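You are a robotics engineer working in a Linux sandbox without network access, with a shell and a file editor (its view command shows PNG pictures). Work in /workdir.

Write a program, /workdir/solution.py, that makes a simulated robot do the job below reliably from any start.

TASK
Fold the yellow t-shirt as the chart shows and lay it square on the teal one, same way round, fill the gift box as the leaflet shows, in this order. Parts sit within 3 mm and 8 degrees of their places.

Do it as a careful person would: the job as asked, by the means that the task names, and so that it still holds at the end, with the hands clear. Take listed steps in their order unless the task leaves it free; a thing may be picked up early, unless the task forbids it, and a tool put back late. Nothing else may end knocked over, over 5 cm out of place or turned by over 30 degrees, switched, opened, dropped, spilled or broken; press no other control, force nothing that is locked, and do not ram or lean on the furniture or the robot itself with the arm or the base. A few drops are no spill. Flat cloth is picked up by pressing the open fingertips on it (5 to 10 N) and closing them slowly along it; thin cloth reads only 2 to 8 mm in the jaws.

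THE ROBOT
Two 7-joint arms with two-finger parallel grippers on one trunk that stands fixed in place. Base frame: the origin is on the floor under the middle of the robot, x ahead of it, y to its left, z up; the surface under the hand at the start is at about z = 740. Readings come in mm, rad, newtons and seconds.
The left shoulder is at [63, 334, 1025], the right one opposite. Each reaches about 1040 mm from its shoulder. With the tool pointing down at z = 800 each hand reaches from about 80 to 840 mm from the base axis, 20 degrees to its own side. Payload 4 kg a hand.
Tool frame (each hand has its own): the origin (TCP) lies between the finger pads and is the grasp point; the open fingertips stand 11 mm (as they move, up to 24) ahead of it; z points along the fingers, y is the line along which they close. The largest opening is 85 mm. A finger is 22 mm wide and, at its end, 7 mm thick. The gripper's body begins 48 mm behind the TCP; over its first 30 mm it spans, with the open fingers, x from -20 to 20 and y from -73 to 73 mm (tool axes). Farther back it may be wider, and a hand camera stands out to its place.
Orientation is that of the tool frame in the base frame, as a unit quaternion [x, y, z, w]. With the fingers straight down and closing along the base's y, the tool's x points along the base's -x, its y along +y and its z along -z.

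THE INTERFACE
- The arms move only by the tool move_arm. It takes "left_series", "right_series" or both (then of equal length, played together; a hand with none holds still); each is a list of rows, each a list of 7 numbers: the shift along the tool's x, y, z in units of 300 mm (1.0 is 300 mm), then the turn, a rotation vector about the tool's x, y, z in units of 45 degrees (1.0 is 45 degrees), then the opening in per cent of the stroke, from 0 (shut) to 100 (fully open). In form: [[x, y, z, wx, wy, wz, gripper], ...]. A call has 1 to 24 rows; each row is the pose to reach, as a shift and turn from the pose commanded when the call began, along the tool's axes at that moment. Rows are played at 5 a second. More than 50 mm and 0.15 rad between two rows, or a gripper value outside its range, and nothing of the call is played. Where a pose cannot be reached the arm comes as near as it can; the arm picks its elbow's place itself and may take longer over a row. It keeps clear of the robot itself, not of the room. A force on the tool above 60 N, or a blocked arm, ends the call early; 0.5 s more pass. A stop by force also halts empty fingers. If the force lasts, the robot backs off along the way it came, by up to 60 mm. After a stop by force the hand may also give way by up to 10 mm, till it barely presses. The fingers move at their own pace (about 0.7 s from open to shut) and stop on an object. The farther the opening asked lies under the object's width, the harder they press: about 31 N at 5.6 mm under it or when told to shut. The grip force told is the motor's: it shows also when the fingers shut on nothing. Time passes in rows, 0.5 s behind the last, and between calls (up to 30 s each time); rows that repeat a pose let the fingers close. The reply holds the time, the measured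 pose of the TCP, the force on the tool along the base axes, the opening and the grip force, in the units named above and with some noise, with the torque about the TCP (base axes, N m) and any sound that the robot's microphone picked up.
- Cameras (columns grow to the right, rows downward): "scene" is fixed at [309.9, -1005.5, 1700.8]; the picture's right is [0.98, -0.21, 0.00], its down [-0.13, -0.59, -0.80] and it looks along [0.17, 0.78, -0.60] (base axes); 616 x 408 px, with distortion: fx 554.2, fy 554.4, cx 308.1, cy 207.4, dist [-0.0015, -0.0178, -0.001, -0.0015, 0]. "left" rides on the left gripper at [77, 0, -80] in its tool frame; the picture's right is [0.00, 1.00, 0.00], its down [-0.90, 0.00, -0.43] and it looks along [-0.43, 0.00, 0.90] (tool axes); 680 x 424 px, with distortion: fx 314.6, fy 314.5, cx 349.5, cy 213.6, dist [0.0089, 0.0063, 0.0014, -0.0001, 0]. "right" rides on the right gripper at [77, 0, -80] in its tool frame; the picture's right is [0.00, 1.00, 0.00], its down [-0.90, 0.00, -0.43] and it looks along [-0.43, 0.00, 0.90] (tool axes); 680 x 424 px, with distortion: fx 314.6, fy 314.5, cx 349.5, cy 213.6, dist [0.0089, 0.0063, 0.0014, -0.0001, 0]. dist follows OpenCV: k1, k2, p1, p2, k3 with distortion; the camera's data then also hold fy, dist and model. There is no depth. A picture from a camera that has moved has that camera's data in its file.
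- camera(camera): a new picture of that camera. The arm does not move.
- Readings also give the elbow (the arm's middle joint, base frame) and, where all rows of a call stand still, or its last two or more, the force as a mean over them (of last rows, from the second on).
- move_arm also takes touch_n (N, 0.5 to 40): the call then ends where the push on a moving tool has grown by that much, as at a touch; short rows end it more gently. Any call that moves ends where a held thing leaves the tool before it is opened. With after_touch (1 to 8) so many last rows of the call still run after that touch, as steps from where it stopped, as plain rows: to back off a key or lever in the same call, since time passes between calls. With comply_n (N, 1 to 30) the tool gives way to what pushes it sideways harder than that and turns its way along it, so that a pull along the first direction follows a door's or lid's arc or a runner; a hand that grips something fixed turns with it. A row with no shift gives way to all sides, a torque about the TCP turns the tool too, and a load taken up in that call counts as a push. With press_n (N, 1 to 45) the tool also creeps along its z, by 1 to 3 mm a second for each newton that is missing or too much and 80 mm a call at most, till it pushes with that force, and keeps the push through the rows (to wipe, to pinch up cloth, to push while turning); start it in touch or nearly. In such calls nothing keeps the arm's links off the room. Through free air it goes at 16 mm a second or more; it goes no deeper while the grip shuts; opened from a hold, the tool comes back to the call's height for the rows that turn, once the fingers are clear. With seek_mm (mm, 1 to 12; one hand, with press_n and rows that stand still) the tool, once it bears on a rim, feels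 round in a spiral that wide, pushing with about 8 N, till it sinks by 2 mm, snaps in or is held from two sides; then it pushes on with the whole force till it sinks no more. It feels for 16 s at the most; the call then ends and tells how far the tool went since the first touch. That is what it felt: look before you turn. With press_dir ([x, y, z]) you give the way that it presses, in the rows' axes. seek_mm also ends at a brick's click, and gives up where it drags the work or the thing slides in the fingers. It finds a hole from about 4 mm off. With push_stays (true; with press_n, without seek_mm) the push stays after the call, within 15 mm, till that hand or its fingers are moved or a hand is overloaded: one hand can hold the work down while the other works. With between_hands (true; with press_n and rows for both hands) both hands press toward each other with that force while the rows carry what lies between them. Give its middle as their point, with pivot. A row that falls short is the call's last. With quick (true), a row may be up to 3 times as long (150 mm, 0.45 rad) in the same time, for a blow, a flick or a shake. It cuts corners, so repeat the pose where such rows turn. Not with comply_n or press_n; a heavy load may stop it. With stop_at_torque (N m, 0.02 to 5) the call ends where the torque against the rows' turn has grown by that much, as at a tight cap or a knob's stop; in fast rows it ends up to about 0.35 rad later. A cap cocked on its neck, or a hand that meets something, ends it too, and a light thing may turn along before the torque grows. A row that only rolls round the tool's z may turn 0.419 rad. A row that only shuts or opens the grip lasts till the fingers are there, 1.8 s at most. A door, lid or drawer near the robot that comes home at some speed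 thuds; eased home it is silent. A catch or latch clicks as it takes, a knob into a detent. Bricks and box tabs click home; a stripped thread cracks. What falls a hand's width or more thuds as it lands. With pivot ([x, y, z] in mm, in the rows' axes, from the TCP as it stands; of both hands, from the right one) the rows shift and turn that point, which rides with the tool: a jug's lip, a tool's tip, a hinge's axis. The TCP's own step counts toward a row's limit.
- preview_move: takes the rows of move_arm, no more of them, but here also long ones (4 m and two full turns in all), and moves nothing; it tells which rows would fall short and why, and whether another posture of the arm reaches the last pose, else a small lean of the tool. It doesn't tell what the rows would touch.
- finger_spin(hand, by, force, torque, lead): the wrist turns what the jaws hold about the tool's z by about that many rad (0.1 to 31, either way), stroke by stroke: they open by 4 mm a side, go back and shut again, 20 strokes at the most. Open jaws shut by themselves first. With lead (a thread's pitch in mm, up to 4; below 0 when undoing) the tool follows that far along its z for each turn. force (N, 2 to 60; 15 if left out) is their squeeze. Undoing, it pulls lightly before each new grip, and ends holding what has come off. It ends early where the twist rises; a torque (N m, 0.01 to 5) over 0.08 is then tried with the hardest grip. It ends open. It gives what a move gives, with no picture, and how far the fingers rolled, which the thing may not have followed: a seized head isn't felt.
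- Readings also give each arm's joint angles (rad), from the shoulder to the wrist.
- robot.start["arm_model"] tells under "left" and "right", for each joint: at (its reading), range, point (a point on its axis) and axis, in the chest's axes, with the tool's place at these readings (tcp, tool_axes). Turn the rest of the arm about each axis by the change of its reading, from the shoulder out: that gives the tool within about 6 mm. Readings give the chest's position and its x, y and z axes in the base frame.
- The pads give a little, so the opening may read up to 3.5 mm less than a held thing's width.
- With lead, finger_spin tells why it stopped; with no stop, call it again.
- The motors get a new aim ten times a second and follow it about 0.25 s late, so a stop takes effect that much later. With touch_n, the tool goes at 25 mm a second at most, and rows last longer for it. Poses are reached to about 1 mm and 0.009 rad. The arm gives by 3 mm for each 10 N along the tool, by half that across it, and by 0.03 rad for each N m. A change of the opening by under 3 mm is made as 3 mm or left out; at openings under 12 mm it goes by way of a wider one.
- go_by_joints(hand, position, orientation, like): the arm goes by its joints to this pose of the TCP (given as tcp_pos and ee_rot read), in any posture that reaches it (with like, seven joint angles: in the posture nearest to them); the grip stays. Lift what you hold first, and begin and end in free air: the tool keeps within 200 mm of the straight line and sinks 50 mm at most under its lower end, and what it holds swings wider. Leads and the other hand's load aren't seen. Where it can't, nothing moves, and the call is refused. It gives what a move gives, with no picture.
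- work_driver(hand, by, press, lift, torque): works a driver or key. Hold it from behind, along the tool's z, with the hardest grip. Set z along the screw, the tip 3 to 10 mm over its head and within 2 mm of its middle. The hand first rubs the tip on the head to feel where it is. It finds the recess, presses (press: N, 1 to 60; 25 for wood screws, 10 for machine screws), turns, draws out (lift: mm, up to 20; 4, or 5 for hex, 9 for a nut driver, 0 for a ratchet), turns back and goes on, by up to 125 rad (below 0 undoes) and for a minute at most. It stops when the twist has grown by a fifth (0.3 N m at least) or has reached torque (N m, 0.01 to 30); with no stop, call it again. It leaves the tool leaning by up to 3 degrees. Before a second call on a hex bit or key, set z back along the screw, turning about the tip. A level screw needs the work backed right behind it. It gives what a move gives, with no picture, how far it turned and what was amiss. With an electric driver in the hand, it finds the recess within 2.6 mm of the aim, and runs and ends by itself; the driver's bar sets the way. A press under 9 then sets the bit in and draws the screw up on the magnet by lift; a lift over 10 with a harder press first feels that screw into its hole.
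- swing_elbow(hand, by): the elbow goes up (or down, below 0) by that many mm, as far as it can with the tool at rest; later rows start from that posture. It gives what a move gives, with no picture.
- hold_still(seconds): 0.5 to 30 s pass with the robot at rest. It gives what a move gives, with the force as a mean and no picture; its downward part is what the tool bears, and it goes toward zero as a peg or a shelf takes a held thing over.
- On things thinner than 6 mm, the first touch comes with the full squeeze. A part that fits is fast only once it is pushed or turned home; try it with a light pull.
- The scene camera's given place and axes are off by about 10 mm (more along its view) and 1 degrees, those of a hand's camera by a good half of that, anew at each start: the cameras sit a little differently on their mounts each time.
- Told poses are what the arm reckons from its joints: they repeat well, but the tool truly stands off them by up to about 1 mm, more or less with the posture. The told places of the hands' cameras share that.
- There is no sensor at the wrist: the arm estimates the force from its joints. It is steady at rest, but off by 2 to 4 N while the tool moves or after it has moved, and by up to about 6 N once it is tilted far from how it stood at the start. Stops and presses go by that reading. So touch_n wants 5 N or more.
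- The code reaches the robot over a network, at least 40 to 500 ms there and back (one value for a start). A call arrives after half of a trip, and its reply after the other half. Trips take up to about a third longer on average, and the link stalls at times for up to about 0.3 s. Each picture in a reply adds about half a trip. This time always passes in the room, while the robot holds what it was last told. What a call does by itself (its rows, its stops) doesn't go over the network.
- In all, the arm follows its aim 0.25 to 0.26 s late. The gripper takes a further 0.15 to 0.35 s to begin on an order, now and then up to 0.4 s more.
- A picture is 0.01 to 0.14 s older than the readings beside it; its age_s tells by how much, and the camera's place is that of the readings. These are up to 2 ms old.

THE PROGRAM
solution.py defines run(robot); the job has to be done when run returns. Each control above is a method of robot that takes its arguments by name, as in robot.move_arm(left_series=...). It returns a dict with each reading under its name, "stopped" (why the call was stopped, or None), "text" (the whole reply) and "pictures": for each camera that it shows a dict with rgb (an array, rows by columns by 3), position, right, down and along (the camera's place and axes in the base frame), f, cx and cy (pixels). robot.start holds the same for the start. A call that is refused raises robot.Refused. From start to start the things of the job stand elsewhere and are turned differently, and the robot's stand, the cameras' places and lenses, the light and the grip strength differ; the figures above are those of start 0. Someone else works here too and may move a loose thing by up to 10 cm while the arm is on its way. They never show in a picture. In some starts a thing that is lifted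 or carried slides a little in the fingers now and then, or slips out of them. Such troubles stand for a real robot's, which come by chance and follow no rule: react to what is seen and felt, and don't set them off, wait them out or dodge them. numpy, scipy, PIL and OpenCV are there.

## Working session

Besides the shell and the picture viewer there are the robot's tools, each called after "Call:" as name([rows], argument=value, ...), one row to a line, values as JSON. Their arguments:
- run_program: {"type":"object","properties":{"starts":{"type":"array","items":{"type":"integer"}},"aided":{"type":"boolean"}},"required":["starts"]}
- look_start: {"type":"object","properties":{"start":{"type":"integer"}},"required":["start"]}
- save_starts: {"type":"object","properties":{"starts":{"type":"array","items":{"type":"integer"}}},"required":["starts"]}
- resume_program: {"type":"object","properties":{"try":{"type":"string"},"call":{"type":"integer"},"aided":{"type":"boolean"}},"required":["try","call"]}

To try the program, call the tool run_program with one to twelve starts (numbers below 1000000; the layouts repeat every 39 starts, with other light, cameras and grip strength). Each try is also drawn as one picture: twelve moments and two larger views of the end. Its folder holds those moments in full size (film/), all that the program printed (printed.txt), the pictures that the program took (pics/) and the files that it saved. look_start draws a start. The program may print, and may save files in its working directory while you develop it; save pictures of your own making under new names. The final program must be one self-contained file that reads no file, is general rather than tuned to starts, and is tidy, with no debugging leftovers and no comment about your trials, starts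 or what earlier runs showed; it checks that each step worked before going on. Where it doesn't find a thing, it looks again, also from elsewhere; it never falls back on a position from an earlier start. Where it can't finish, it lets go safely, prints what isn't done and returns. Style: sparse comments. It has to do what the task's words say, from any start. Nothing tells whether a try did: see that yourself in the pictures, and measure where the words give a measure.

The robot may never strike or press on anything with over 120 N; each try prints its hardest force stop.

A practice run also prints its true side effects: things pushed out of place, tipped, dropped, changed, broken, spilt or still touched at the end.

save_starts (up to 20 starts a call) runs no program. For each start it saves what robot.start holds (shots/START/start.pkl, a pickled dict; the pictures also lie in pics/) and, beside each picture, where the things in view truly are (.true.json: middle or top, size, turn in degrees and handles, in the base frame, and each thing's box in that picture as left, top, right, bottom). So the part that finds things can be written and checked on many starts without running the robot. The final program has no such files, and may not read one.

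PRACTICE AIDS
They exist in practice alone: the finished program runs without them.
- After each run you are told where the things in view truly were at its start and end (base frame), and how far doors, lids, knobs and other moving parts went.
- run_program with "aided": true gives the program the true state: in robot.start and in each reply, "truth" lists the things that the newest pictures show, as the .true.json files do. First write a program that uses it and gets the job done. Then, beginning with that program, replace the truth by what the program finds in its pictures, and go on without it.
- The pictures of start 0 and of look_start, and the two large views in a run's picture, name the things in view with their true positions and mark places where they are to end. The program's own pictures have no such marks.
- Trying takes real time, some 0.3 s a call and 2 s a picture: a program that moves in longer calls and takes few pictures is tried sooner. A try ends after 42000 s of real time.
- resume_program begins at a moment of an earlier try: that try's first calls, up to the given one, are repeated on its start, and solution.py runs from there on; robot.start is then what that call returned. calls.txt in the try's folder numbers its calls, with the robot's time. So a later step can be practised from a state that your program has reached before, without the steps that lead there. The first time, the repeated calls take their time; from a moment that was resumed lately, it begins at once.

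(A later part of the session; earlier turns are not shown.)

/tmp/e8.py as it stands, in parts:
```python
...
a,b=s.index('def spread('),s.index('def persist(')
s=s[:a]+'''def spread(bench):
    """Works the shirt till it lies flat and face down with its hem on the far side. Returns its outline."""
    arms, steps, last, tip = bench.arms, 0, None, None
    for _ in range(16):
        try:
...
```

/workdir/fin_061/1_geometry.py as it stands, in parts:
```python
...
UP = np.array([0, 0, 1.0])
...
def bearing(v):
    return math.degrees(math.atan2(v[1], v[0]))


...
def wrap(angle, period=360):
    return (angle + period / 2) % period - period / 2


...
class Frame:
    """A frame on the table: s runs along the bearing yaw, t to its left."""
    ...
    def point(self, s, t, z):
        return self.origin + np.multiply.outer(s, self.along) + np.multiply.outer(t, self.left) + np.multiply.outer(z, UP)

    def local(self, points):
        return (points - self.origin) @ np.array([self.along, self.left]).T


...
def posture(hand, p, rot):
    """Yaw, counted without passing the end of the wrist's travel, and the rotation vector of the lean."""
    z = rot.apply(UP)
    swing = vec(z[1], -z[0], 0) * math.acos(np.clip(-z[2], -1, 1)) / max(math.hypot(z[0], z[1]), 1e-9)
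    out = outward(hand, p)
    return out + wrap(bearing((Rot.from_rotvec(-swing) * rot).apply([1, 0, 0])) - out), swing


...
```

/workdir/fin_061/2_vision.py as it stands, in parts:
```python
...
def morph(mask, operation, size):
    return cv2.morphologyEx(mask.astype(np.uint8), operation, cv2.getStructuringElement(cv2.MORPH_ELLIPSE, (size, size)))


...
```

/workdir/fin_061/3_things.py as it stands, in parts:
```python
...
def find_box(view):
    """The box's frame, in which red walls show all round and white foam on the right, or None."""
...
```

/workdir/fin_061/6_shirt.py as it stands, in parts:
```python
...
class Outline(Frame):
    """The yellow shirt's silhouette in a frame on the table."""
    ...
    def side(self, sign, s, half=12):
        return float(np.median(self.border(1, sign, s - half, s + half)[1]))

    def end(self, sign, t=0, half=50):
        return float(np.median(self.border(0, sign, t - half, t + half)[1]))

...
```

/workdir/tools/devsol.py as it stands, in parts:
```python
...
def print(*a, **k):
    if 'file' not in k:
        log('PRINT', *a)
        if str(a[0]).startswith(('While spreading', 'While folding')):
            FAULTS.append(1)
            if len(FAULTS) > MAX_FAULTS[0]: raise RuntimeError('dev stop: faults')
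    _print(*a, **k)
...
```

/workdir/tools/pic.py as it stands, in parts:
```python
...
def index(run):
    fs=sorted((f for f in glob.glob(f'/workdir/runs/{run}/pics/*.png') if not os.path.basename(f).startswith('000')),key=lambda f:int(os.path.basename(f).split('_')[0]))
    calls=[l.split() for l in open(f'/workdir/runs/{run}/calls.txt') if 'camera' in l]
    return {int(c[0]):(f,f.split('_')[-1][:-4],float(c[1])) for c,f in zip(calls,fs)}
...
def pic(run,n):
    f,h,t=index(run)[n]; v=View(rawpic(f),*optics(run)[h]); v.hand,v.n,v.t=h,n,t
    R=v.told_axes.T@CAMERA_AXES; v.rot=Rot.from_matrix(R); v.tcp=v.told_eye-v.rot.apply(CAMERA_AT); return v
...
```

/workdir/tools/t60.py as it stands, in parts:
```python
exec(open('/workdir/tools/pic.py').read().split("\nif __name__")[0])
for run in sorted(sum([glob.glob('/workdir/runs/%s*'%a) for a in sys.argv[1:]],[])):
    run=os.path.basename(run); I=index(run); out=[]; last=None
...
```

View /workdir/view/a.png

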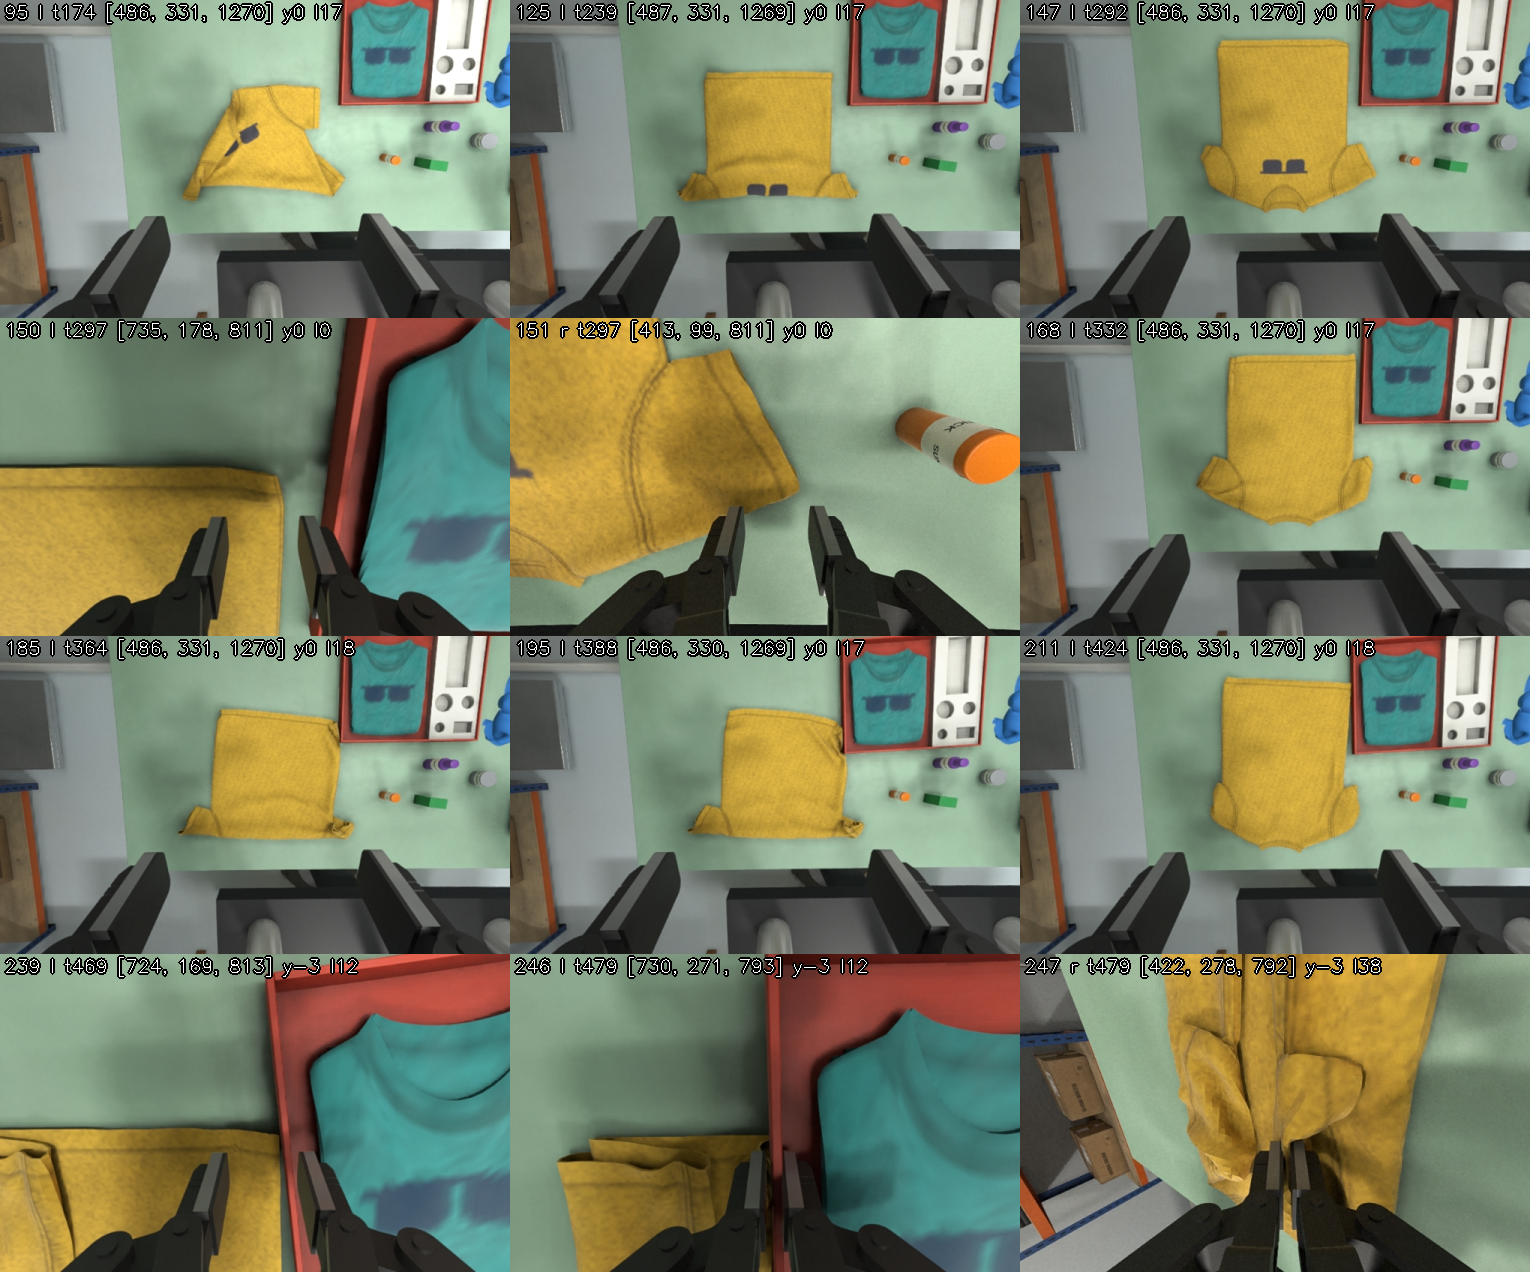

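```bash
cd /workdir; cat tools/bx.py; python3 tools/bx.py 2>&1 | tail -45; cat tools/t15.py; cat tools/mock.py; sed -n 130,240p fin/3_things.py
```

```text
exec(open('/workdir/tools/pic.py').read().split("\nif __name__")[0])
for run in sys.argv[1:]:
    out=[]
    for n in list(index(run))[4:]:
        f,h,t=index(run)[n]
        if h!='right': continue
        p=json.load(open(f[:-4]+'.json'))
        if p['position'][2]>1375:
            b=find_box(pic(run,n)); out.append('\n%d BOX %s'%(n,b and '%.0f %.0f %.1f'%(*b.origin[:2],b.yaw)))
        elif p['position'][2]<1135: out.append(label(pic(run,n)).replace(', ',','))
    print(run,' | '.join(out))
# the whole cloth pipeline on canned pictures
exec(open('/workdir/tools/mock.py').read())
import re
Outline.change=lambda *a:0
crease=lambda *a:None
def lowest_tip(arms):
    for a in VIEWS: arms.move('right',*side_view(a))
    return vec(590,280,1130)
_ov=overlook; _ch=choose; CH=[]
def choose(*a):
    r=_ch(*a); CH.append(' '.join('%s%d/%d'%(h[0],posture(h,p.grip.p,p.grip.rot)[0],round(math.degrees(np.linalg.norm(posture(h,p.grip.p,p.grip.rot)[1])))) for h,p in r.items())); return r
def test(run,bx,by,dx=0,dy=0,quiet=True):
    L=open(f'/workdir/runs/{run}/log.txt').read()
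    front,line=[float(x) for x in re.search(r'front (\S+) end \S+ line (\S+)',L).groups()]
    m,arms,b=world(bx,by,quiet); ns=[v.n for v in caps(run,'overlook')]
    arms.optics=pickle.load(open(f'/workdir/runs/{run}/optics.pkl','rb'))
    seq=iter(enumerate(ns)); CH.clear()
    def overlook(bench,*a,**k):
        i,n=next(seq)
        m.pic=moved(raw(run,n),vec(b.front-front+(i>2)*(dx+np.clip(725-b.front,450,500)-485),b.line-line+dy,0)); return _ov(bench,*a,**k)
    globals()['overlook']=overlook
    try: fold_shirt(b); pat(b); CH.append("pat %d" % round(math.degrees(np.linalg.norm(posture("right",*arms.pose["right"])[1]))))
    except Fault as f: CH.append('FAULT '+str(f))
    print(bx,by,dx,dy,' | '.join(CH[1:]))
if __name__=='__main__':
    for bx,bys in ((670,(-380,-30)),(720,(-30,)),(770,(-280,-80))):
        for by in bys:
            test('030_start12',bx,by); test('030_start0',bx,by,15,15)
exec(open('/workdir/tools/cap.py').read().split("import os\nif __name__")[0])
class Mock:
    class Refused(Exception): pass
    def __init__(s):
        s.start=pickle.load(open('/workdir/shots/0/start.pkl','rb')); s.st=dict(s.start); s.pic=None; s.quiet=False
    def rows(s,k):
        out={}
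        for h in HANDS:
            if h+'_series' in k:
                p,r=s.arms.pose[h]; out[h]=[(p+r.apply(np.array(x[:3])*300), r*Rot.from_rotvec(np.array(x[3:6])*math.pi/4)) for x in k[h+'_series']]
                assert len(out[h])<=24
        return out
    def preview_move(s,**k):
        ok=all(240<np.linalg.norm(p-r.apply(WRIST*UP)-shoulder(h))<733 for h,path in s.rows(k).items() for p,r in path)
        return {'text':'every row is in reach' if ok else 'no'}
    def move_arm(s,**k):
        R=s.rows(k); name='<'.join(f.name for f in __import__('traceback').extract_stack()[::-1] if f.name not in('move_arm','play','go','move','shift','<module>'))
        for h,path in R.items():
            last=s.arms.pose[h]
            for p,r in path:
                if np.linalg.norm(p-last[0])>50 or (last[1].inv()*r).magnitude()>0.15: print('  LONG ROW',name,h,np.linalg.norm(p-last[0]),(last[1].inv()*r).magnitude())
                d=np.linalg.norm(p-r.apply(WRIST*UP)-shoulder(h))
                if not 250<d<728: print('  REACH',name,h,p,round(d))
                last=(p,r)
            s.st[h+'_tcp_pos']=last[0]; s.st[h+'_ee_rot']=last[1].as_quat(); s.st[h+'_gripper_width']=max(3,0.85*k[h+'_series'][-1][6]); s.st[h+'_grasp_force']=30; s.st[h+'_joint angles']=[0]*7
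        n=len(next(iter(R.values())))
        g=min(gap(*[R[h][i] if h in R else s.arms.pose[h] for h in HANDS]) for i in range(n))
        if g<30: print('  GAP',name,round(g))
        if not s.quiet: print(name,n,[(h[0],R[h][-1][0].round().tolist(),round(posture(h,*R[h][-1])[0]),round(math.degrees(np.linalg.norm(posture(h,*R[h][-1])[1])))) for h in R],'gap',round(g))
        s.st.update(stopped=None,text=''); return dict(s.st)
    def camera(s,camera): return {'pictures':{camera:s.pic}}
def world(bx,by,quiet=False):
    m=Mock(); m.quiet=quiet; arms=Arms(m); m.arms=arms
    b=Bench.__new__(Bench); b.arms=arms; b.box=Frame((bx,by),0); b.front=bx-470; b.end=by+730; b.line=float(np.clip(250,by+363,b.end-250))
    arms.pose={h:Pose(*b_[:2]) for h,b_ in {'left':gaze(vec(560,b.line,1370),vec(600,b.line,740)),'right':(vec(b.front+220,b.line-400,1040),down(40))}.items()}
    return m,arms,b
def moved(pic,by):
    p=dict(pic); p['position']=np.array(p['position'])+by; return p
def raw(run,n):
    p=pickle.load(open(f'/workdir/runs/{run}/cap/{n:03d}.pkl','rb'))[2]; p['rgb']=cv2.imdecode(p['rgb'],1); return p
def find_part(view, part, support):
    """The part's pose and the quality of the match. support gives the height of what is under a place, or None."""
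    found = [(pose, quality * (1 if standing(pose) else 0.93)) for rest, shape, mask in guises(view, part)
             for pose, quality in candidates(view, mask * view.clear(), shape, rest, support)]
    pose, quality = max(found, key=lambda entry: entry[1], default=(None, 0))
    return label_up(view, part, pose) if pose and not standing(pose) else pose, quality


def slide(gripped, view, part, pose):
    """How far ahead and up the part has slid in the fingers, from the view in which it was gripped in this pose to a later one."""
    ways = np.array([np.cross(UP, gripped.axes[0]), UP])

    def place(x):
        return Pose(pose.p + x @ ways, pose.rot)

    then, now = (fit_part(gripped, part_mask(seen, part), part, place, np.zeros(2), (3, 3))[0].p for seen in (gripped, view))
    # A change of light mimics a slide along the line of sight, so a plumb slide is assumed where one fits.
    seen, sight = ways @ (now - then), ways @ (gripped.eye - pose.p)
    plumb = seen - sight * seen[0] / sight[0]
    return (seen if 2.5 < abs(seen[0]) < 15 else plumb) * (2 < abs(plumb[1]) < 15)


def steady(before, after, part, edge):
    """Whether the held part's top shows alike in two views. The tin mirrors the lamps, so it is told by the detail round an edge."""
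    if not part.colour:
        u, v = np.rint(before.project(edge)).astype(int)
        patch, field = (view.detail()[v - 21 - r:v + 18 + r, u - 30 - r:u + 30 + r] for view, r in ((before, 0), (after, 4)))
        return cv2.matchTemplate(field, patch, cv2.TM_CCOEFF_NORMED).max() > 0.5
    u, v = np.rint(before.K[:2, 2]).astype(int)
    masks = [part_mask(view, part)[v + 50:, u - 45:u + 45] for view in (before, after)]
    return np.minimum(*masks).sum() > (0.5 if squat(part) else 0.7) * np.maximum(*masks).sum()


def seated(view, box, part):
    """Whether the part shows down in its pocket rather than on the foam."""
    def matching(foot):
        middle = foot + part.size[2] / 2
        shape = part._replace(solids=[np.maximum(solid, (-np.inf, -np.inf, FOAM - middle)) for solid in part.solids])
        return match(view, part_mask(view, part), shape, Pose(box.point(*part.pocket, middle), turned(box.yaw)))

    return matching(FLOOR) > max(matching(FOAM), 0.35)


def rim(middle, size, z, round_, brighter):
    """Points round a rim in the box's frame, each with a second one along the rim and a third on its brighter side."""
    x, y = np.array(size[:2]) / 2 + 0.55
    if round_:
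        spots = [(heading(a) * x, a) for a in range(0, 360, 12)]
    else:
        spots = [(heading(a) * out + heading(a + 90) * u, a)
                 for a, out, half in ((0, x, y), (90, y, x), (180, x, y), (270, y, x)) for u in np.arange(4 - half, half - 3, 5)]
    return np.array([(p, p + heading(a + 90), p + brighter * heading(a)) for p, a in spots]) + at(middle, z)


def find_box(view):
    """The box's frame, in which red walls show all round and white foam on the right, or None."""
    red, white = morph(view.colour(*RED) > 0.5, cv2.MORPH_CLOSE, 3), view.neutral()
    near_red = morph(red, cv2.MORPH_DILATE, 3).astype(np.float32)
    walls = rim((0, 0), np.subtract(BOX_SIZE, 6), RIM, False, 1)[:, 0].T
    foam = rim((0, -106.6), (235, 92), FOAM, False, 1)[:, 0].T

    def likeness(box):
        return view.sample(near_red, box.point(*walls)[None]).mean() + view.sample(white, box.point(*foam)[None]).mean()

    boxes = []
    for blob in blobs(red, 300)[:4]:
        middle, size, angle = cv2.minAreaRect(view.on_plane(np.argwhere(blob)[:, ::-1], RIM)[:, :2].astype(np.float32))
        for quarter, corner in itertools.product(range(4), itertools.product((0, 1, -1), repeat=2)):
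            yaw = wrap(angle + 90 * quarter)
            boxes.append(Frame(Frame(middle, yaw).point(*(np.roll(size, quarter) - BOX_SIZE) * corner / 2, 0), yaw))
    box = max(boxes, key=likeness, default=None)
    return box if box and likeness(box) > 1.1 else None


def fit_box(view, box, empty):
    """The box's frame from the edges of the foam and its empty pockets, and how many of their points agree with it."""
    rims = [rim(part.pocket, part.size, FOAM - 2, part.round, 1) for part in empty] + [rim((0, -106.6), (251.5, 108.4), FOAM, False, -1)]
    rims = np.concatenate(rims)
    rims = rims[view.sample(view.clear(), box.point(*rims[:, 0].T)[None])[0] > 0.9].transpose(1, 0, 2)
    if rims.shape[1] < 30:
        return box, 0
    pivot = rims[0].mean(0) * (1, 1, 0)
    image = cv2.GaussianBlur(np.log(view.grey + 10), (0, 0), 0.7)

    def frame(x):
        yaw = box.yaw + x[2]
        return Frame(box.point(*pivot) + at(x, 0) - turned(yaw).apply(pivot), yaw)

    def seen(x, k=0):
        return view.project(frame(x).point(*rims[k].T))

    x = np.zeros(3)
    across = edge_normals(seen(x), seen(x, 1), seen(x, 2))
    gy, gx = np.gradient(cv2.GaussianBlur(image, (0, 0), 1.3))

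    def contrast(x):
        u, v = np.rint(seen(x)).astype(int).clip(0, np.array(image.shape[::-1]) - 1).T
        return np.minimum(gx[v, u] * across[:, 0] + gy[v, u] * across[:, 1], 0.04).sum()

    x = max((vec(dx, dy, 0) for dx in np.arange(-9, 9.1, 1.5) for dy in np.arange(-9, 9.1, 1.5)), key=contrast)
    for reach in (4, 2.5, 2):
        hits, rise = edge_near(image, seen(x), across, reach)

        def misses(x):
            return np.sum((seen(x) - hits) * across, 1) * (rise > 0.025)

        x = least_squares(lambda x: np.r_[misses(x), 0.3 * x[2]], x, loss="cauchy", f_scale=0.7).x
    return frame(x), int(np.sum((rise > 0.025) & (np.abs(misses(x)) < 0.8)))
```

```bash
cd /workdir; cat tools/t36.py; cat tools/cap.py; cat mk.sh src/devfull.py src/devres.py src/d58.py; nproc
```

```text
exec(open('/workdir/tools/pic.py').read().split("\nif __name")[0])
ims=[];lab=[]
for run in sys.argv[1:]:
    I=index(run); P={n:json.load(open(f[:-4]+'.json'))['position'] for n,(f,h,t) in I.items()}
    last=[n for n in I if I[n][1]=='left' and 1145<P[n][2]<1155][-1]
    ns=[n for n in I if I[n][1]=='left' and 1365<P[n][2]<1375 and n<last][-3:]+[last]
    body=Outline(pic(run,ns[0]),P[ns[0]],0).body()
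    for n in ns:
        v=pic(run,n); S,T=np.mgrid[250:-250:-2.2,260:-260:-2.2] if n!=last else np.mgrid[25:-250:-1.21,143:-143:-1.21]
        im=v.sample(v.rgb,body.point(S,T,748 if n!=last else 754)).copy()[:227,:236]
        cv2.line(im,(118,0),(118,230),(255,0,0),1)
        ims.append(im); lab.append(run[-4:]+' %d'%n)
show(ims,8,lab,1.0)
import os,sys,time; sys.path.insert(0,'/workdir/tools')
from lib import *
from mont import mont
exec(''.join(open(f).read() for f in sorted(glob.glob('/workdir/fin/[0-9]*.py'))))
np.set_printoptions(precision=1,suppress=True,linewidth=200)
def cap(run,n):
    h,c,p,t,L=pickle.load(open(f'/workdir/runs/{run}/cap/{n:03d}.pkl','rb'))
    p['rgb']=cv2.imdecode(p['rgb'],1)
    o=f'/workdir/runs/{run}/optics.pkl'
    v=View(p,*(pickle.load(open(o,'rb')).get(h,()) if os.path.exists(o) else ()))
    v.hand,v.caller,v.truth,v.last,v.n=h,c,{x['name']:x for x in t or []},L,n
    return v
def caps(run,key=''):
    out=[]
    for f in sorted(glob.glob(f'/workdir/runs/{run}/cap/*.pkl')):
        if key in pickle.load(open(f,'rb'))[1]: out.append(cap(run,int(os.path.basename(f)[:-4])))
    return out
def show(ims,cols,labels=None,scale=1.0):
    mont([np.ascontiguousarray(i[:,:,::-1]) if i.ndim==3 else i for i in ims],cols,'/workdir/view/a.png',labels,scale)
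import os
if __name__=='__main__' and len(sys.argv)>3:
    run,cols,scale=sys.argv[1],int(sys.argv[2]),float(sys.argv[3])
    vs=sum([[cap(run,int(a))] if a.isdigit() else caps(run,a) for a in sys.argv[4:]],[])
    show([v.rgb for v in vs],cols,['%d %s %s'%(v.n,v.hand[0],v.caller.split('<')[0]) for v in vs],scale)
#!/bin/bash
cd /workdir; cat $(ls fin/[0-9]*.py) src/devlog.py "$@" > solution.py; python3 -c "import solution"; python3 -m pyflakes solution.py 2>/dev/null


def corners():
    t = TRUTH.get('yellow t-shirt')
    return (np.array(t['own_corners'] + [t['neck']]).astype(int), t['top_z'], t['lies_open']) if t else (np.zeros((5, 3)),)
traced('crease', lambda r, *a: (r,))
traced('lowest_tip', lambda r, *a: (r, corners()[0][1:3]))
traced('choose', lambda r, *a: [(h, round(p.cost), round(posture(h, p.grip.p, p.grip.rot)[0]), round(math.degrees(np.linalg.norm(posture(h, p.grip.p, p.grip.rot)[1])))) for h, p in r.items()])
traced('overhang', lambda r, *a: (r,))
traced('seated', lambda r, *a: (r,))
_change = Outline.change
def _ch(self, view, p):
    r = _change(self, view, p); log('    change', r); return r
Outline.change = _ch
def profile(o):
    try:
        log('   sides', [[round(o.side(k, s)) for k in (1, -1)] for s in (-170, -100, -30, 100, 180) if s < o.end(1)], 'ends', o.edge[:, 0].min(), o.end(1), 'area', int(o.mask.sum()), o.origin, o.yaw, *corners())
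    except Fault: log('   sides ?')
def before(name):
    f = globals()[name]
    def wrapped(bench, o, *a):
        log('STEP', name, 'call', CALLS[0]); profile(o); return f(bench, o, *a)
    globals()[name] = wrapped
for _n in ('lay_by_hem', 'fold_side', 'fold_hem', 'turn_over'): before(_n)
_carry = carry
def carry(arms, goals, **o):
    _carry(arms, goals, **o)
    if 'turn_over' in __import__('sys')._getframe(2).f_code.co_name and o.get('wait'):
        arms.robot.camera(camera='scene'); log('   hang', *corners())
def final_looks(arms, c):
    arms.go({'left': gaze(vec(c[0] - 130, c[1] + 330, 1000), at(c, 770), -90) + (100,), 'right': gaze(vec(c[0] - 40, c[1], 1130), at(c, 770)) + (100,)})
    arms.look('left'); arms.look('right'); t = TRUTH.get('yellow t-shirt')
    if t: log('END', c, (np.array(t['corners']) - at(c, 765)).astype(int), t['top_z'], (corners()[0] - at(c, 765)).astype(int))
_tidy = tidy
def tidy(bench):
    r = _tidy(bench); final_looks(bench.arms, pile(bench).origin); return r
_clear = clear_table
def clear_table(bench):
    pickle.dump(bench.arms.optics, open('optics.pkl', 'wb')); _clear(bench)
    log('front', bench.front, 'end', bench.end, 'line', bench.line, 'box', bench.box.origin, bench.box.yaw)
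_run = run
def run(robot):
    _run(Spy(robot))


def resumed(robot, run_name):
    arms = Arms(Spy(robot))
    arms.opening = {h: 0 if arms.width(h) < 9 else min(arms.width(h) / 0.85, 100) for h in HANDS}
    arms.optics = pickle.load(open(('/workdir/runs/%s/optics.pkl' if os.path.exists('/workdir/runs/%s/optics.pkl' % run_name) else '/workdir/data/optics/%s.pkl') % run_name, 'rb'))
    bench = Bench.__new__(Bench)
    bench.arms, bench.box, bench.parts, bench.middle = arms, None, {}, 0.0
    return arms, bench
def restore(bench, run_name):
    import re
    m = re.findall(r'front (\S+) end (\S+) line (\S+) box \[(\S+), (\S+), 0.0\] (\S+)', open('/workdir/runs/%s/log.txt' % run_name).read())[0]
    bench.front, bench.end, bench.line, x, y, yaw = map(float, m); bench.box = Frame((x, y), yaw); bench.middle = y + 50


def hang_up(*a):
    raise RuntimeError('dev stop: hang')
def run(robot):
    MAX_TIME[0] = 9000
    arms, bench = resumed(robot, '054_start1040')
    bench.middle = -80
    bench.survey([])
    fold_shirt(bench)
    print('overhang', overhang(tidy(bench)))
2
```

```bash
cd /workdir; cat > tools/t61.py <<'EOF'
exec(open('/workdir/tools/pic.py').read().split("\nif __name")[0])
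rows=[];ims=[];lab=[]
for run in sorted(sum([glob.glob('/workdir/runs/%s*'%a) for a in sys.argv[1:]],[])):
  try:
    run=os.path.basename(run); I=index(run); J={n:json.load(open(f[:-4]+'.json')) for n,(f,h,t) in I.items()}; P={n:J[n]['position'] for n in I}
    ns=[n for n in I if I[n][1]=='right' and 1120<P[n][2]<1136 and abs(J[n]['along'][2])>0.9]
    if not ns: continue
    last=[n for n in I if I[n][1]=='left' and 1145<P[n][2]<1155 and n<ns[-1]][-1]
    fin=[n for n in ns if n>last][0]
    ov=[n for n in I if I[n][1]=='left' and 1365<P[n][2]<1375 and n<last][-3:]
    body=Outline(pic(run,ov[0]),P[ov[0]],0).body()
    pk=Outline(pic(run,last),body.origin,body.yaw,754)
    g=[n for n in I if n>last][:2]; G=[pk.local(pic(run,n).tcp+pic(run,n).rot.apply(24*UP)) for n in g]
    bs=[b for n in [m for m in I if P[m][2]>1372 and m<ns[-1]][2:][-4:] for b in [find_box(pic(run,n))] if b]
    box=Frame(np.median([b.origin for b in bs],0),np.median([b.yaw for b in bs])); c=box.point(-3,55,0)
    o=Outline(pic(run,fin),c,box.yaw,780)
    pr=np.argwhere(morph(morph(o.mask, cv2.MORPH_ERODE, 9) & ~o.yellow, cv2.MORPH_OPEN, 5))-400
    w,v=np.linalg.eigh(np.cov(pr.T)); ang=wrap(bearing(v[:,1])-90,180)
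    e=pk.end(1); s0=pk.edge[:,0].min()
    r=dict(run=run,by=box.origin[1],bx=box.origin[0],line=body.origin[1],byaw=body.yaw,ds=G[0][0]-G[1][0],gm=(G[0][1]+G[1][1])/2,gw=G[0][1]-G[1][1],len=e-s0,
       pL=[pk.side(1,s,6) for s in (e-30,e-110,s0+50)],pR=[pk.side(-1,s,6) for s in (e-30,e-110,s0+50)],
       fL=[o.side(1,s,6) for s in (-85,0,55)],fR=[o.side(-1,s,6) for s in (-85,0,55)],pt=pr[:,1].mean(),ps=pr[:,0].mean(),ang=ang,near=o.end(-1,60,8)-o.end(-1,-60,8),
       splay=[round(math.degrees(np.linalg.norm(posture(pic(run,n).hand,pic(run,n).tcp,pic(run,n).rot)[1]))) for n in g],calls=(last,fin))
    rows.append(r)
    print(run[:3],run[-4:],'box %.0f %.0f line %.0f yaw %.1f | ds %.0f gm %.1f gw %.0f len %.0f | pmid'%(r['bx'],r['by'],r['line'],r['byaw'],r['ds'],r['gm'],r['gw'],r['len']),(np.add(r['pL'],r['pR'])/2),'| fmid',np.add(r['fL'],r['fR'])/2,'print %.0f ang %.1f near %.0f'%(r['pt'],ang,r['near']),r['splay'],r['calls'],flush=True)
  except Exception as ex: print(run,'ERR',repr(ex))
pickle.dump(rows,open('/workdir/data/skew.pkl','wb'))
EOF
python3 tools/t61.py 046 054 060 061
python3 - <<'EOF'
import json,glob
out=[]
for s in range(39):
    for f in glob.glob(f'/workdir/shots/{s}/pics/*scene*.true.json'):
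        t=json.load(open(f)); t=t if isinstance(t,list) else t.get('things',t)
        for x in t:
            if 'gift box' in x['name']: out.append((s,[round(v) for v in (x.get('middle') or x.get('top'))[:2]]))
print(sorted(out,key=lambda o:o[1][1]))
EOF
```

```text
046 1018 box 721 -131 line 250 yaw -1.8 | ds 1 gm 5.1 gw 133 len 219 | pmid [ 5.5  7.5 10. ] | fmid [-0.5  6.   6. ] print 7 ang 7.2 near -6 [14, 14] (135, 177)
046 1020 box 718 -231 line 229 yaw 5.4 | ds 2 gm -7.2 gw 155 len 228 | pmid [-6.5 -7.5 -4. ] | fmid [2. 2. 2.] print 9 ang 2.5 near 5 [14, 14] (169, 205)
046 1022 box 721 -128 line 248 yaw -0.9 | ds -4 gm -1.5 gw 123 len 224 | pmid [-1.  1. -1.] | fmid [ 2.5 -0.5 -0.5] print -2 ang -1.6 near -5 [14, 14] (698, 735)
046 1025 box 669 -179 line 240 yaw -0.6 | ds -2 gm 3.6 gw 138 len 215 | pmid [4.  3.5 4. ] | fmid [4.  5.5 8. ] print 3 ang 3.5 near -7 [14, 14] (177, 214)
046 1028 box 720 -81 line 273 yaw -0.7 | ds 2 gm 3.6 gw 130 len 217 | pmid [ 3.   0.5 -1. ] | fmid [-0.5 -0.5 -5.5] print -8 ang -0.3 near -5 [14, 14] (183, 219)
046 1032 box 720 -130 line 245 yaw -0.4 | ds -1 gm -3.2 gw 128 len 217 | pmid [-3.  -3.5 -5.5] | fmid [0.5 2.  3. ] print 2 ang 4.7 near -8 [14, 14] (167, 204)
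046 1033 box 670 -180 line 236 yaw 0.6 | ds 2 gm 2.0 gw 140 len 218 | pmid [1.5 1.  2.5] | fmid [ 3. -1.  5.] print 1 ang 3.5 near 5 [14, 14] (134, 171)
046 1034 box 719 -180 line 256 yaw -2.5 | ds 1 gm -1.9 gw 125 len 217 | pmid [-1.5 -2.5 -5. ] | fmid [ 3.  -4.5 -8.5] print 1 ang -8.8 near 1 [14, 14] (219, 256)
046 1035 box 672 -127 line 238 yaw 1.4 | ds 6 gm 0.8 gw 137 len 219 | pmid [-0.5  3.5  3. ] | fmid [ 4.  -4.5 -7. ] print -4 ang -9.7 near 1 [14, 14] (387, 423)
054 1039 box 719 -230 line 240 yaw -0.6 | ds 9 gm 6.7 gw 131 len 214 | pmid [ 5.5  9.  13.5] | fmid [-3.  5.  5.] print -3 ang 3.4 near 4 [14, 14] (135, 171)
054 1040 box 671 -182 line 248 yaw -1.0 | ds 7 gm 2.7 gw 131 len 213 | pmid [1.  2.  0.5] | fmid [-4.5  0.  -1. ] print -7 ang -1.8 near -5 [14, 14] (1041, 1077)
054 1041 box 719 -129 line 250 yaw -1.7 | ds 1 gm 8.8 gw 137 len 221 | pmid [ 7.5 10.5 13. ] | fmid [ 3. -2. -3.] print -8 ang -4.5 near 5 [14, 14] (153, 190)
054 1044 box 669 -81 line 280 yaw -0.4 | ds 2 gm 4.3 gw 128 len 212 | pmid [2.5 6.  7.5] | fmid [ 1.  11.5 16. ] print 3 ang 8.2 near -4 [14, 14] (275, 311)
054 1045 box 719 -130 line 243 yaw -1.1 | ds 3 gm 0.3 gw 124 len 217 | pmid [-1.   0.   0.5] | fmid [ 1.  -2.  -1.5] print -1 ang -4.8 near -5 [14, 14] (178, 215)
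054 1046 box 669 -81 line 279 yaw -0.6 | ds 5 gm 5.1 gw 140 len 215 | pmid [ 3.5  0.  -2. ] | fmid [-4.5 -1.5 -2. ] print -11 ang -1.9 near 1 [14, 14] (169, 205)
054 1047 box 669 -180 line 249 yaw -1.4 | ds 7 gm 2.9 gw 134 len 217 | pmid [1. 3. 4.] | fmid [-1.5  0.5  2. ] print 2 ang 2.1 near -5 [14, 14] (139, 175)
054 1050 box 669 -181 line 251 yaw -0.8 | ds 3 gm 5.2 gw 134 len 213 | pmid [4.5 3.5 3. ] | fmid [ -2.5  -9.  -11.5] print -11 ang -1.4 near 4 [14, 14] (171, 208)
054 1051 box 718 -180 line 254 yaw -2.1 | ds -2 gm 1.1 gw 137 len 221 | pmid [-1.  -3.  -3.5] | fmid [-2.  -3.5 -4. ] print -3 ang -3.1 near 2 [14, 14] (178, 214)
054 1052 box 670 -229 line 247 yaw -1.3 | ds 7 gm 3.0 gw 130 len 219 | pmid [ 1.5  1.5 -2. ] | fmid [-2.5 -7.  -8. ] print -6 ang 1.3 near 2 [14, 14] (172, 209)
060 3004 box 669 -129 line 250 yaw -0.8 | ds 5 gm 1.9 gw 126 len 216 | pmid [0.5 2.  1.5] | fmid [ -7.   -2.5 -11. ] print -15 ang -2.5 near -1 [14, 14] (317, 353)
060 3005 box 769 -180 line 246 yaw -0.3 | ds 3 gm 2.2 gw 136 len 217 | pmid [0.5 3.  7. ] | fmid [1.  6.  3.5] print 11 ang 0.4 near -7 [14, 14] (152, 190)
060 3006 box 720 -231 line 249 yaw -0.5 | ds 6 gm 0.4 gw 136 len 222 | pmid [-1.   0.5  1. ] | fmid [-3.5 -3.5 -1.5] print -2 ang 0.5 near 3 [14, 14] (158, 195)
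060 3008 box 769 -279 line 195 yaw -1.0 | ds 12 gm 1.8 gw 133 len 222 | pmid [0.5 3.5 4. ] | fmid [  0.   -9.5 -13.5] print -11 ang -4.7 near 7 [14, 14] (160, 197)
060 3010 box 670 -180 line 255 yaw -1.5 | ds 0 gm 5.5 gw 128 len 215 | pmid [3.5 2.5 2. ] | fmid [-0.5  4.5  7. ] print 2 ang 6.1 near -4 [14, 14] (165, 201)
060 3012 box 720 -80 line 276 yaw -0.4 | ds -1 gm -0.0 gw 132 len 220 | pmid [-1.5 -2.  -7.5] | fmid [-1.   0.5 -0.5] print 6 ang 3.1 near -6 [14, 14] (252, 288)
060 3013 box 720 -79 line 265 yaw 2.1 | ds 7 gm 0.2 gw 131 len 219 | pmid [-1.   1.5 -2.5] | fmid [ 4. -3. -5.] print 1 ang -2.0 near -4 [14, 14] (245, 281)
060 3015 box 669 -379 line 92 yaw -0.1 | ds 3 gm 5.7 gw 132 len 211 | pmid [ 3.5  7.5 11. ] | fmid [2.  3.5 2. ] print -1 ang 2.7 near -1 [14, 14] (247, 284)
060 3016 box 767 -180 line 245 yaw -0.1 | ds 3 gm 11.0 gw 140 len 211 | pmid [ 9.5 10.5  5. ] | fmid [4.5 6.5 6. ] print 6 ang 8.8 near -8 [14, 14] (181, 219)
060 3018 box 669 -30 line 334 yaw -1.0 | ds -0 gm 3.9 gw 136 len 218 | pmid [2.5 3.  3.5] | fmid [5.  2.5 0.5] print 6 ang 2.6 near -7 [14, 14] (159, 195)
060 3019 box 669 -80 line 263 yaw 2.0 | ds 7 gm 5.1 gw 140 len 215 | pmid [4.  1.5 0. ] | fmid [-2.5 -7.  -7.5] print -9 ang -0.6 near 2 [14, 14] (136, 172)
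060 3025 box 720 -129 line 249 yaw -1.6 | ds 3 gm 1.6 gw 125 len 216 | pmid [0.  0.5 0. ] | fmid [0.  0.5 1. ] print -4 ang -4.0 near 0 [14, 14] (356, 394)
061 3003 box 721 -130 line 239 yaw 0.9 | ds 3 gm 4.3 gw 129 len 214 | pmid [3.  4.  6.5] | fmid [-1.5  1.  -1. ] print -0 ang 1.2 near -4 [14, 14] (179, 216)
061 3008 box 770 -278 line 192 yaw -1.4 | ds 12 gm 4.6 gw 133 len 216 | pmid [2.5 1.5 0.5] | fmid [ -4.  -10.5 -12. ] print -17 ang -4.2 near 5 [14, 14] (160, 197)
061 3009 box 719 -230 line 251 yaw -1.5 | ds 7 gm 4.3 gw 122 len 218 | pmid [2.5 0.5 1.5] | fmid [-3.5 -4.5 -3.5] print -7 ang 1.1 near -1 [14, 14] (172, 208)
061 3019 box 668 -81 line 282 yaw -0.6 | ds 10 gm 2.9 gw 126 len 215 | pmid [1.5 5.5 5.5] | fmid [-1. -7. -9.] print -6 ang -6.3 near 7 [14, 14] (287, 323)
061 3020 box 671 -80 line 279 yaw -2.2 | ds 0 gm 8.1 gw 140 len 216 | pmid [6.5 2.  0. ] | fmid [ -1.   -8.5 -10.5] print -2 ang -0.7 near 0 [14, 14] (247, 284)
061 3024 box 671 -130 line 248 yaw -1.3 | ds 6 gm 4.0 gw 130 len 219 | pmid [2.5 2.5 5.5] | fmid [-2.  -7.5 -9. ] print -10 ang -8.2 near -2 [14, 14] (152, 188)
061 3026 box 768 -79 line 286 yaw -1.8 | ds 12 gm 0.3 gw 121 len 214 | pmid [-1.  5. -4.] | fmid [  0.5  -6.  -11. ] print -16 ang -10.0 near 8 [14, 14] (323, 359)
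061 3027 box 769 -179 line 248 yaw -0.5 | ds -2 gm 4.5 gw 139 len 217 | pmid [ 2.5 -2.5 -6. ] | fmid [3.  3.  0.5] print 4 ang -0.3 near 3 [14, 14] (154, 190)
061 3031 box 768 -180 line 243 yaw 1.0 | ds -1 gm 8.4 gw 133 len 217 | pmid [7.  6.5 1.5] | fmid [ 2.   4.5 -0.5] print -1 ang 2.8 near -2 [14, 14] (213, 249)
061 3037 box 769 -181 line 249 yaw -1.4 | ds 19 gm -7.9 gw 123 len 217 | pmid [-9.  -1.5 -1.5] | fmid [  2.5  -7.5 -14. ] print -7 ang -8.8 near 6 [14, 14] (503, 539)
061 3038 box 670 -279 line 191 yaw -0.0 | ds 8 gm 8.6 gw 134 len 220 | pmid [7.5 4.  4.5] | fmid [ -5.  -10.5 -13.5] print -16 ang -3.2 near 2 [14, 14] (162, 199)Traceback (most recent call last):
  File "<stdin>", line 7, in <module>
TypeError: 'NoneType' object is not subscriptable
```

```bash
cd /workdir; python3 - <<'EOF'
import pickle,numpy as np
np.set_printoptions(precision=2,suppress=True)
R=pickle.load(open('data/skew.pkl','rb'))
pm=np.array([np.add(r['pL'],r['pR'])/2 for r in R]); fm=np.array([np.add(r['fL'],r['fR'])/2 for r in R])
g=lambda k:np.array([r[k] for r in R],float)
X=np.c_[np.ones(len(R)),g('ds'),pm[:,2]-g('gm'),g('gm'),g('byaw')]
for name,y in (('fm0',fm[:,0]),('fm1',fm[:,1]),('fm2',fm[:,2]),('print',g('pt')),('ang',g('ang')),('near',g('near')),('collar',g('pt')+np.radians(g('ang'))*75)):
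  for cols in ([0,1],[0,1,2,3],[0,1,2,3,4]):
    A=X[:,cols]; c=np.linalg.lstsq(A,y,rcond=None)[0]; res=y-A@c; se=np.sqrt(np.diag(np.linalg.inv(A.T@A))*res.var()*len(y)/(len(y)-len(cols)))
    print(name,'mean %.1f rms %.1f -> %.1f max %.1f -> %.1f'%(y.mean(),np.sqrt((y**2).mean()),res.std(),abs(y).max(),abs(res).max()),c,'+-',se)
print(np.sort(g('pt')+np.radians(g('ang'))*75).round())
import json,glob
out=[]
for s in range(39):
    for f in glob.glob(f'/workdir/shots/{s}/pics/*scene*.true.json'):
        t=json.load(open(f)); t=t if isinstance(t,list) else t.get('things',t)
        for x in t:
            if x['name']=='gift box':
                if s==0: print(x)
                out.append((s,[round(v) for v in next(v for k,v in x.items() if isinstance(v,list) and len(v)==3)[:2]]))
print(sorted(out,key=lambda o:o[1][1]))
EOF
rm -f view/a.png; python3 tools/t36.py 061_start3026 061_start3037 061_start3008 061_start3038
```

```text
fm0 mean -0.1 rms 2.9 -> 2.8 max 7.0 -> 6.8 [ 0.69 -0.2 ] +- [0.58 0.09]
fm0 mean -0.1 rms 2.9 -> 2.6 max 7.0 -> 7.0 [ 1.51 -0.26  0.15 -0.14] +- [0.7  0.09 0.11 0.12]
fm0 mean -0.1 rms 2.9 -> 2.6 max 7.0 -> 6.9 [ 1.55 -0.25  0.15 -0.12  0.28] +- [0.71 0.1  0.11 0.12 0.32]
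fm1 mean -1.4 rms 5.5 -> 4.4 max 11.5 -> 11.9 [ 1.13 -0.61] +- [0.94 0.15]
fm1 mean -1.4 rms 5.5 -> 4.0 max 11.5 -> 9.3 [ 1.58 -0.71  0.5   0.18] +- [1.07 0.14 0.16 0.18]
fm1 mean -1.4 rms 5.5 -> 3.9 max 11.5 -> 9.3 [ 1.66 -0.69  0.49  0.21  0.49] +- [1.07 0.14 0.16 0.18 0.48]
fm2 mean -2.6 rms 7.3 -> 5.7 max 16.0 -> 17.2 [ 0.71 -0.79] +- [1.2  0.19]
fm2 mean -2.6 rms 7.3 -> 5.1 max 16.0 -> 13.9 [ 1.28 -0.92  0.66  0.24] +- [1.37 0.18 0.21 0.23]
fm2 mean -2.6 rms 7.3 -> 5.0 max 16.0 -> 13.8 [ 1.38 -0.9   0.64  0.28  0.6 ] +- [1.37 0.19 0.21 0.23 0.61]
print mean -2.9 rms 7.5 -> 5.7 max 17.4 -> 12.6 [ 0.6  -0.86] +- [1.2  0.19]
print mean -2.9 rms 7.5 -> 5.1 max 17.4 -> 13.0 [ 2.78 -1.02  0.47 -0.34] +- [1.37 0.18 0.21 0.23]
print mean -2.9 rms 7.5 -> 4.9 max 17.4 -> 12.0 [ 2.92 -0.99  0.45 -0.27  0.9 ] +- [1.35 0.18 0.21 0.23 0.61]
ang mean -0.7 rms 4.7 -> 4.1 max 10.0 -> 9.4 [ 1.32 -0.48] +- [0.87 0.14]
ang mean -0.7 rms 4.7 -> 3.9 max 10.0 -> 8.4 [ 0.45 -0.48  0.19  0.37] +- [1.04 0.14 0.16 0.17]
ang mean -0.7 rms 4.7 -> 3.7 max 10.0 -> 9.7 [ 0.58 -0.45  0.17  0.43  0.8 ] +- [1.01 0.14 0.16 0.17 0.45]
near mean -0.6 rms 4.7 -> 3.9 max 8.0 -> 7.1 [-2.82  0.54] +- [0.82 0.13]
near mean -0.6 rms 4.7 -> 3.8 max 8.0 -> 8.2 [-2.8   0.56 -0.11 -0.07] +- [1.03 0.14 0.16 0.17]
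near mean -0.6 rms 4.7 -> 3.8 max 8.0 -> 8.4 [-2.76  0.57 -0.11 -0.06  0.23] +- [1.05 0.14 0.16 0.18 0.47]
collar mean -3.8 rms 12.4 -> 9.5 max 28.8 -> 19.9 [ 2.33 -1.49] +- [2.   0.32]
collar mean -3.8 rms 12.4 -> 9.1 max 28.8 -> 22.1 [ 3.37 -1.64  0.72  0.14] +- [2.44 0.33 0.37 0.4 ]
collar mean -3.8 rms 12.4 -> 8.7 max 28.8 -> 20.0 [ 3.68 -1.58  0.67  0.29  1.95] +- [2.37 0.32 0.36 0.4  1.06]
[-29. -23. -21. -20. -19. -18. -17. -17. -15. -14. -13. -13. -11. -10.
 -10.  -9.  -8.  -8.  -7.  -5.  -4.  -4.  -3.  -2.  -1.   1.   2.   2.
   3.   4.   5.   6.   8.   9.   9.  10.  10.  11.  13.  14.  16.  18.]
{'name': 'gift box', 'centre': [720.0, -130.0, 754.0], 'size': [332.0, 262.0, 28.0], 'yaw': -90.0, 'tilt': 0, 'foot_top_z': [740.0, 768.0], 'box': [334, 241, 490, 367]}
[(12, [670, -380]), (5, [770, -280]), (35, [670, -280]), (3, [720, -230]), (6, [720, -230]), (25, [720, -230]), (38, [670, -230]), (2, [770, -180]), (7, [670, -180]), (11, [670, -180]), (13, [770, -180]), (19, [670, -180]), (20, [720, -180]), (26, [670, -180]), (33, [670, -180]), (34, [770, -180]), (36, [670, -180]), (37, [720, -180]), (0, [720, -130]), (1, [670, -130]), (4, [720, -130]), (8, [720, -130]), (18, [720, -130]), (21, [670, -130]), (27, [720, -130]), (31, [720, -130]), (9, [720, -80]), (10, [720, -80]), (14, [720, -80]), (16, [670, -80]), (17, [670, -80]), (23, [770, -80]), (30, [670, -80]), (32, [670, -80]), (15, [670, -30]), (29, [720, -30])]
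```

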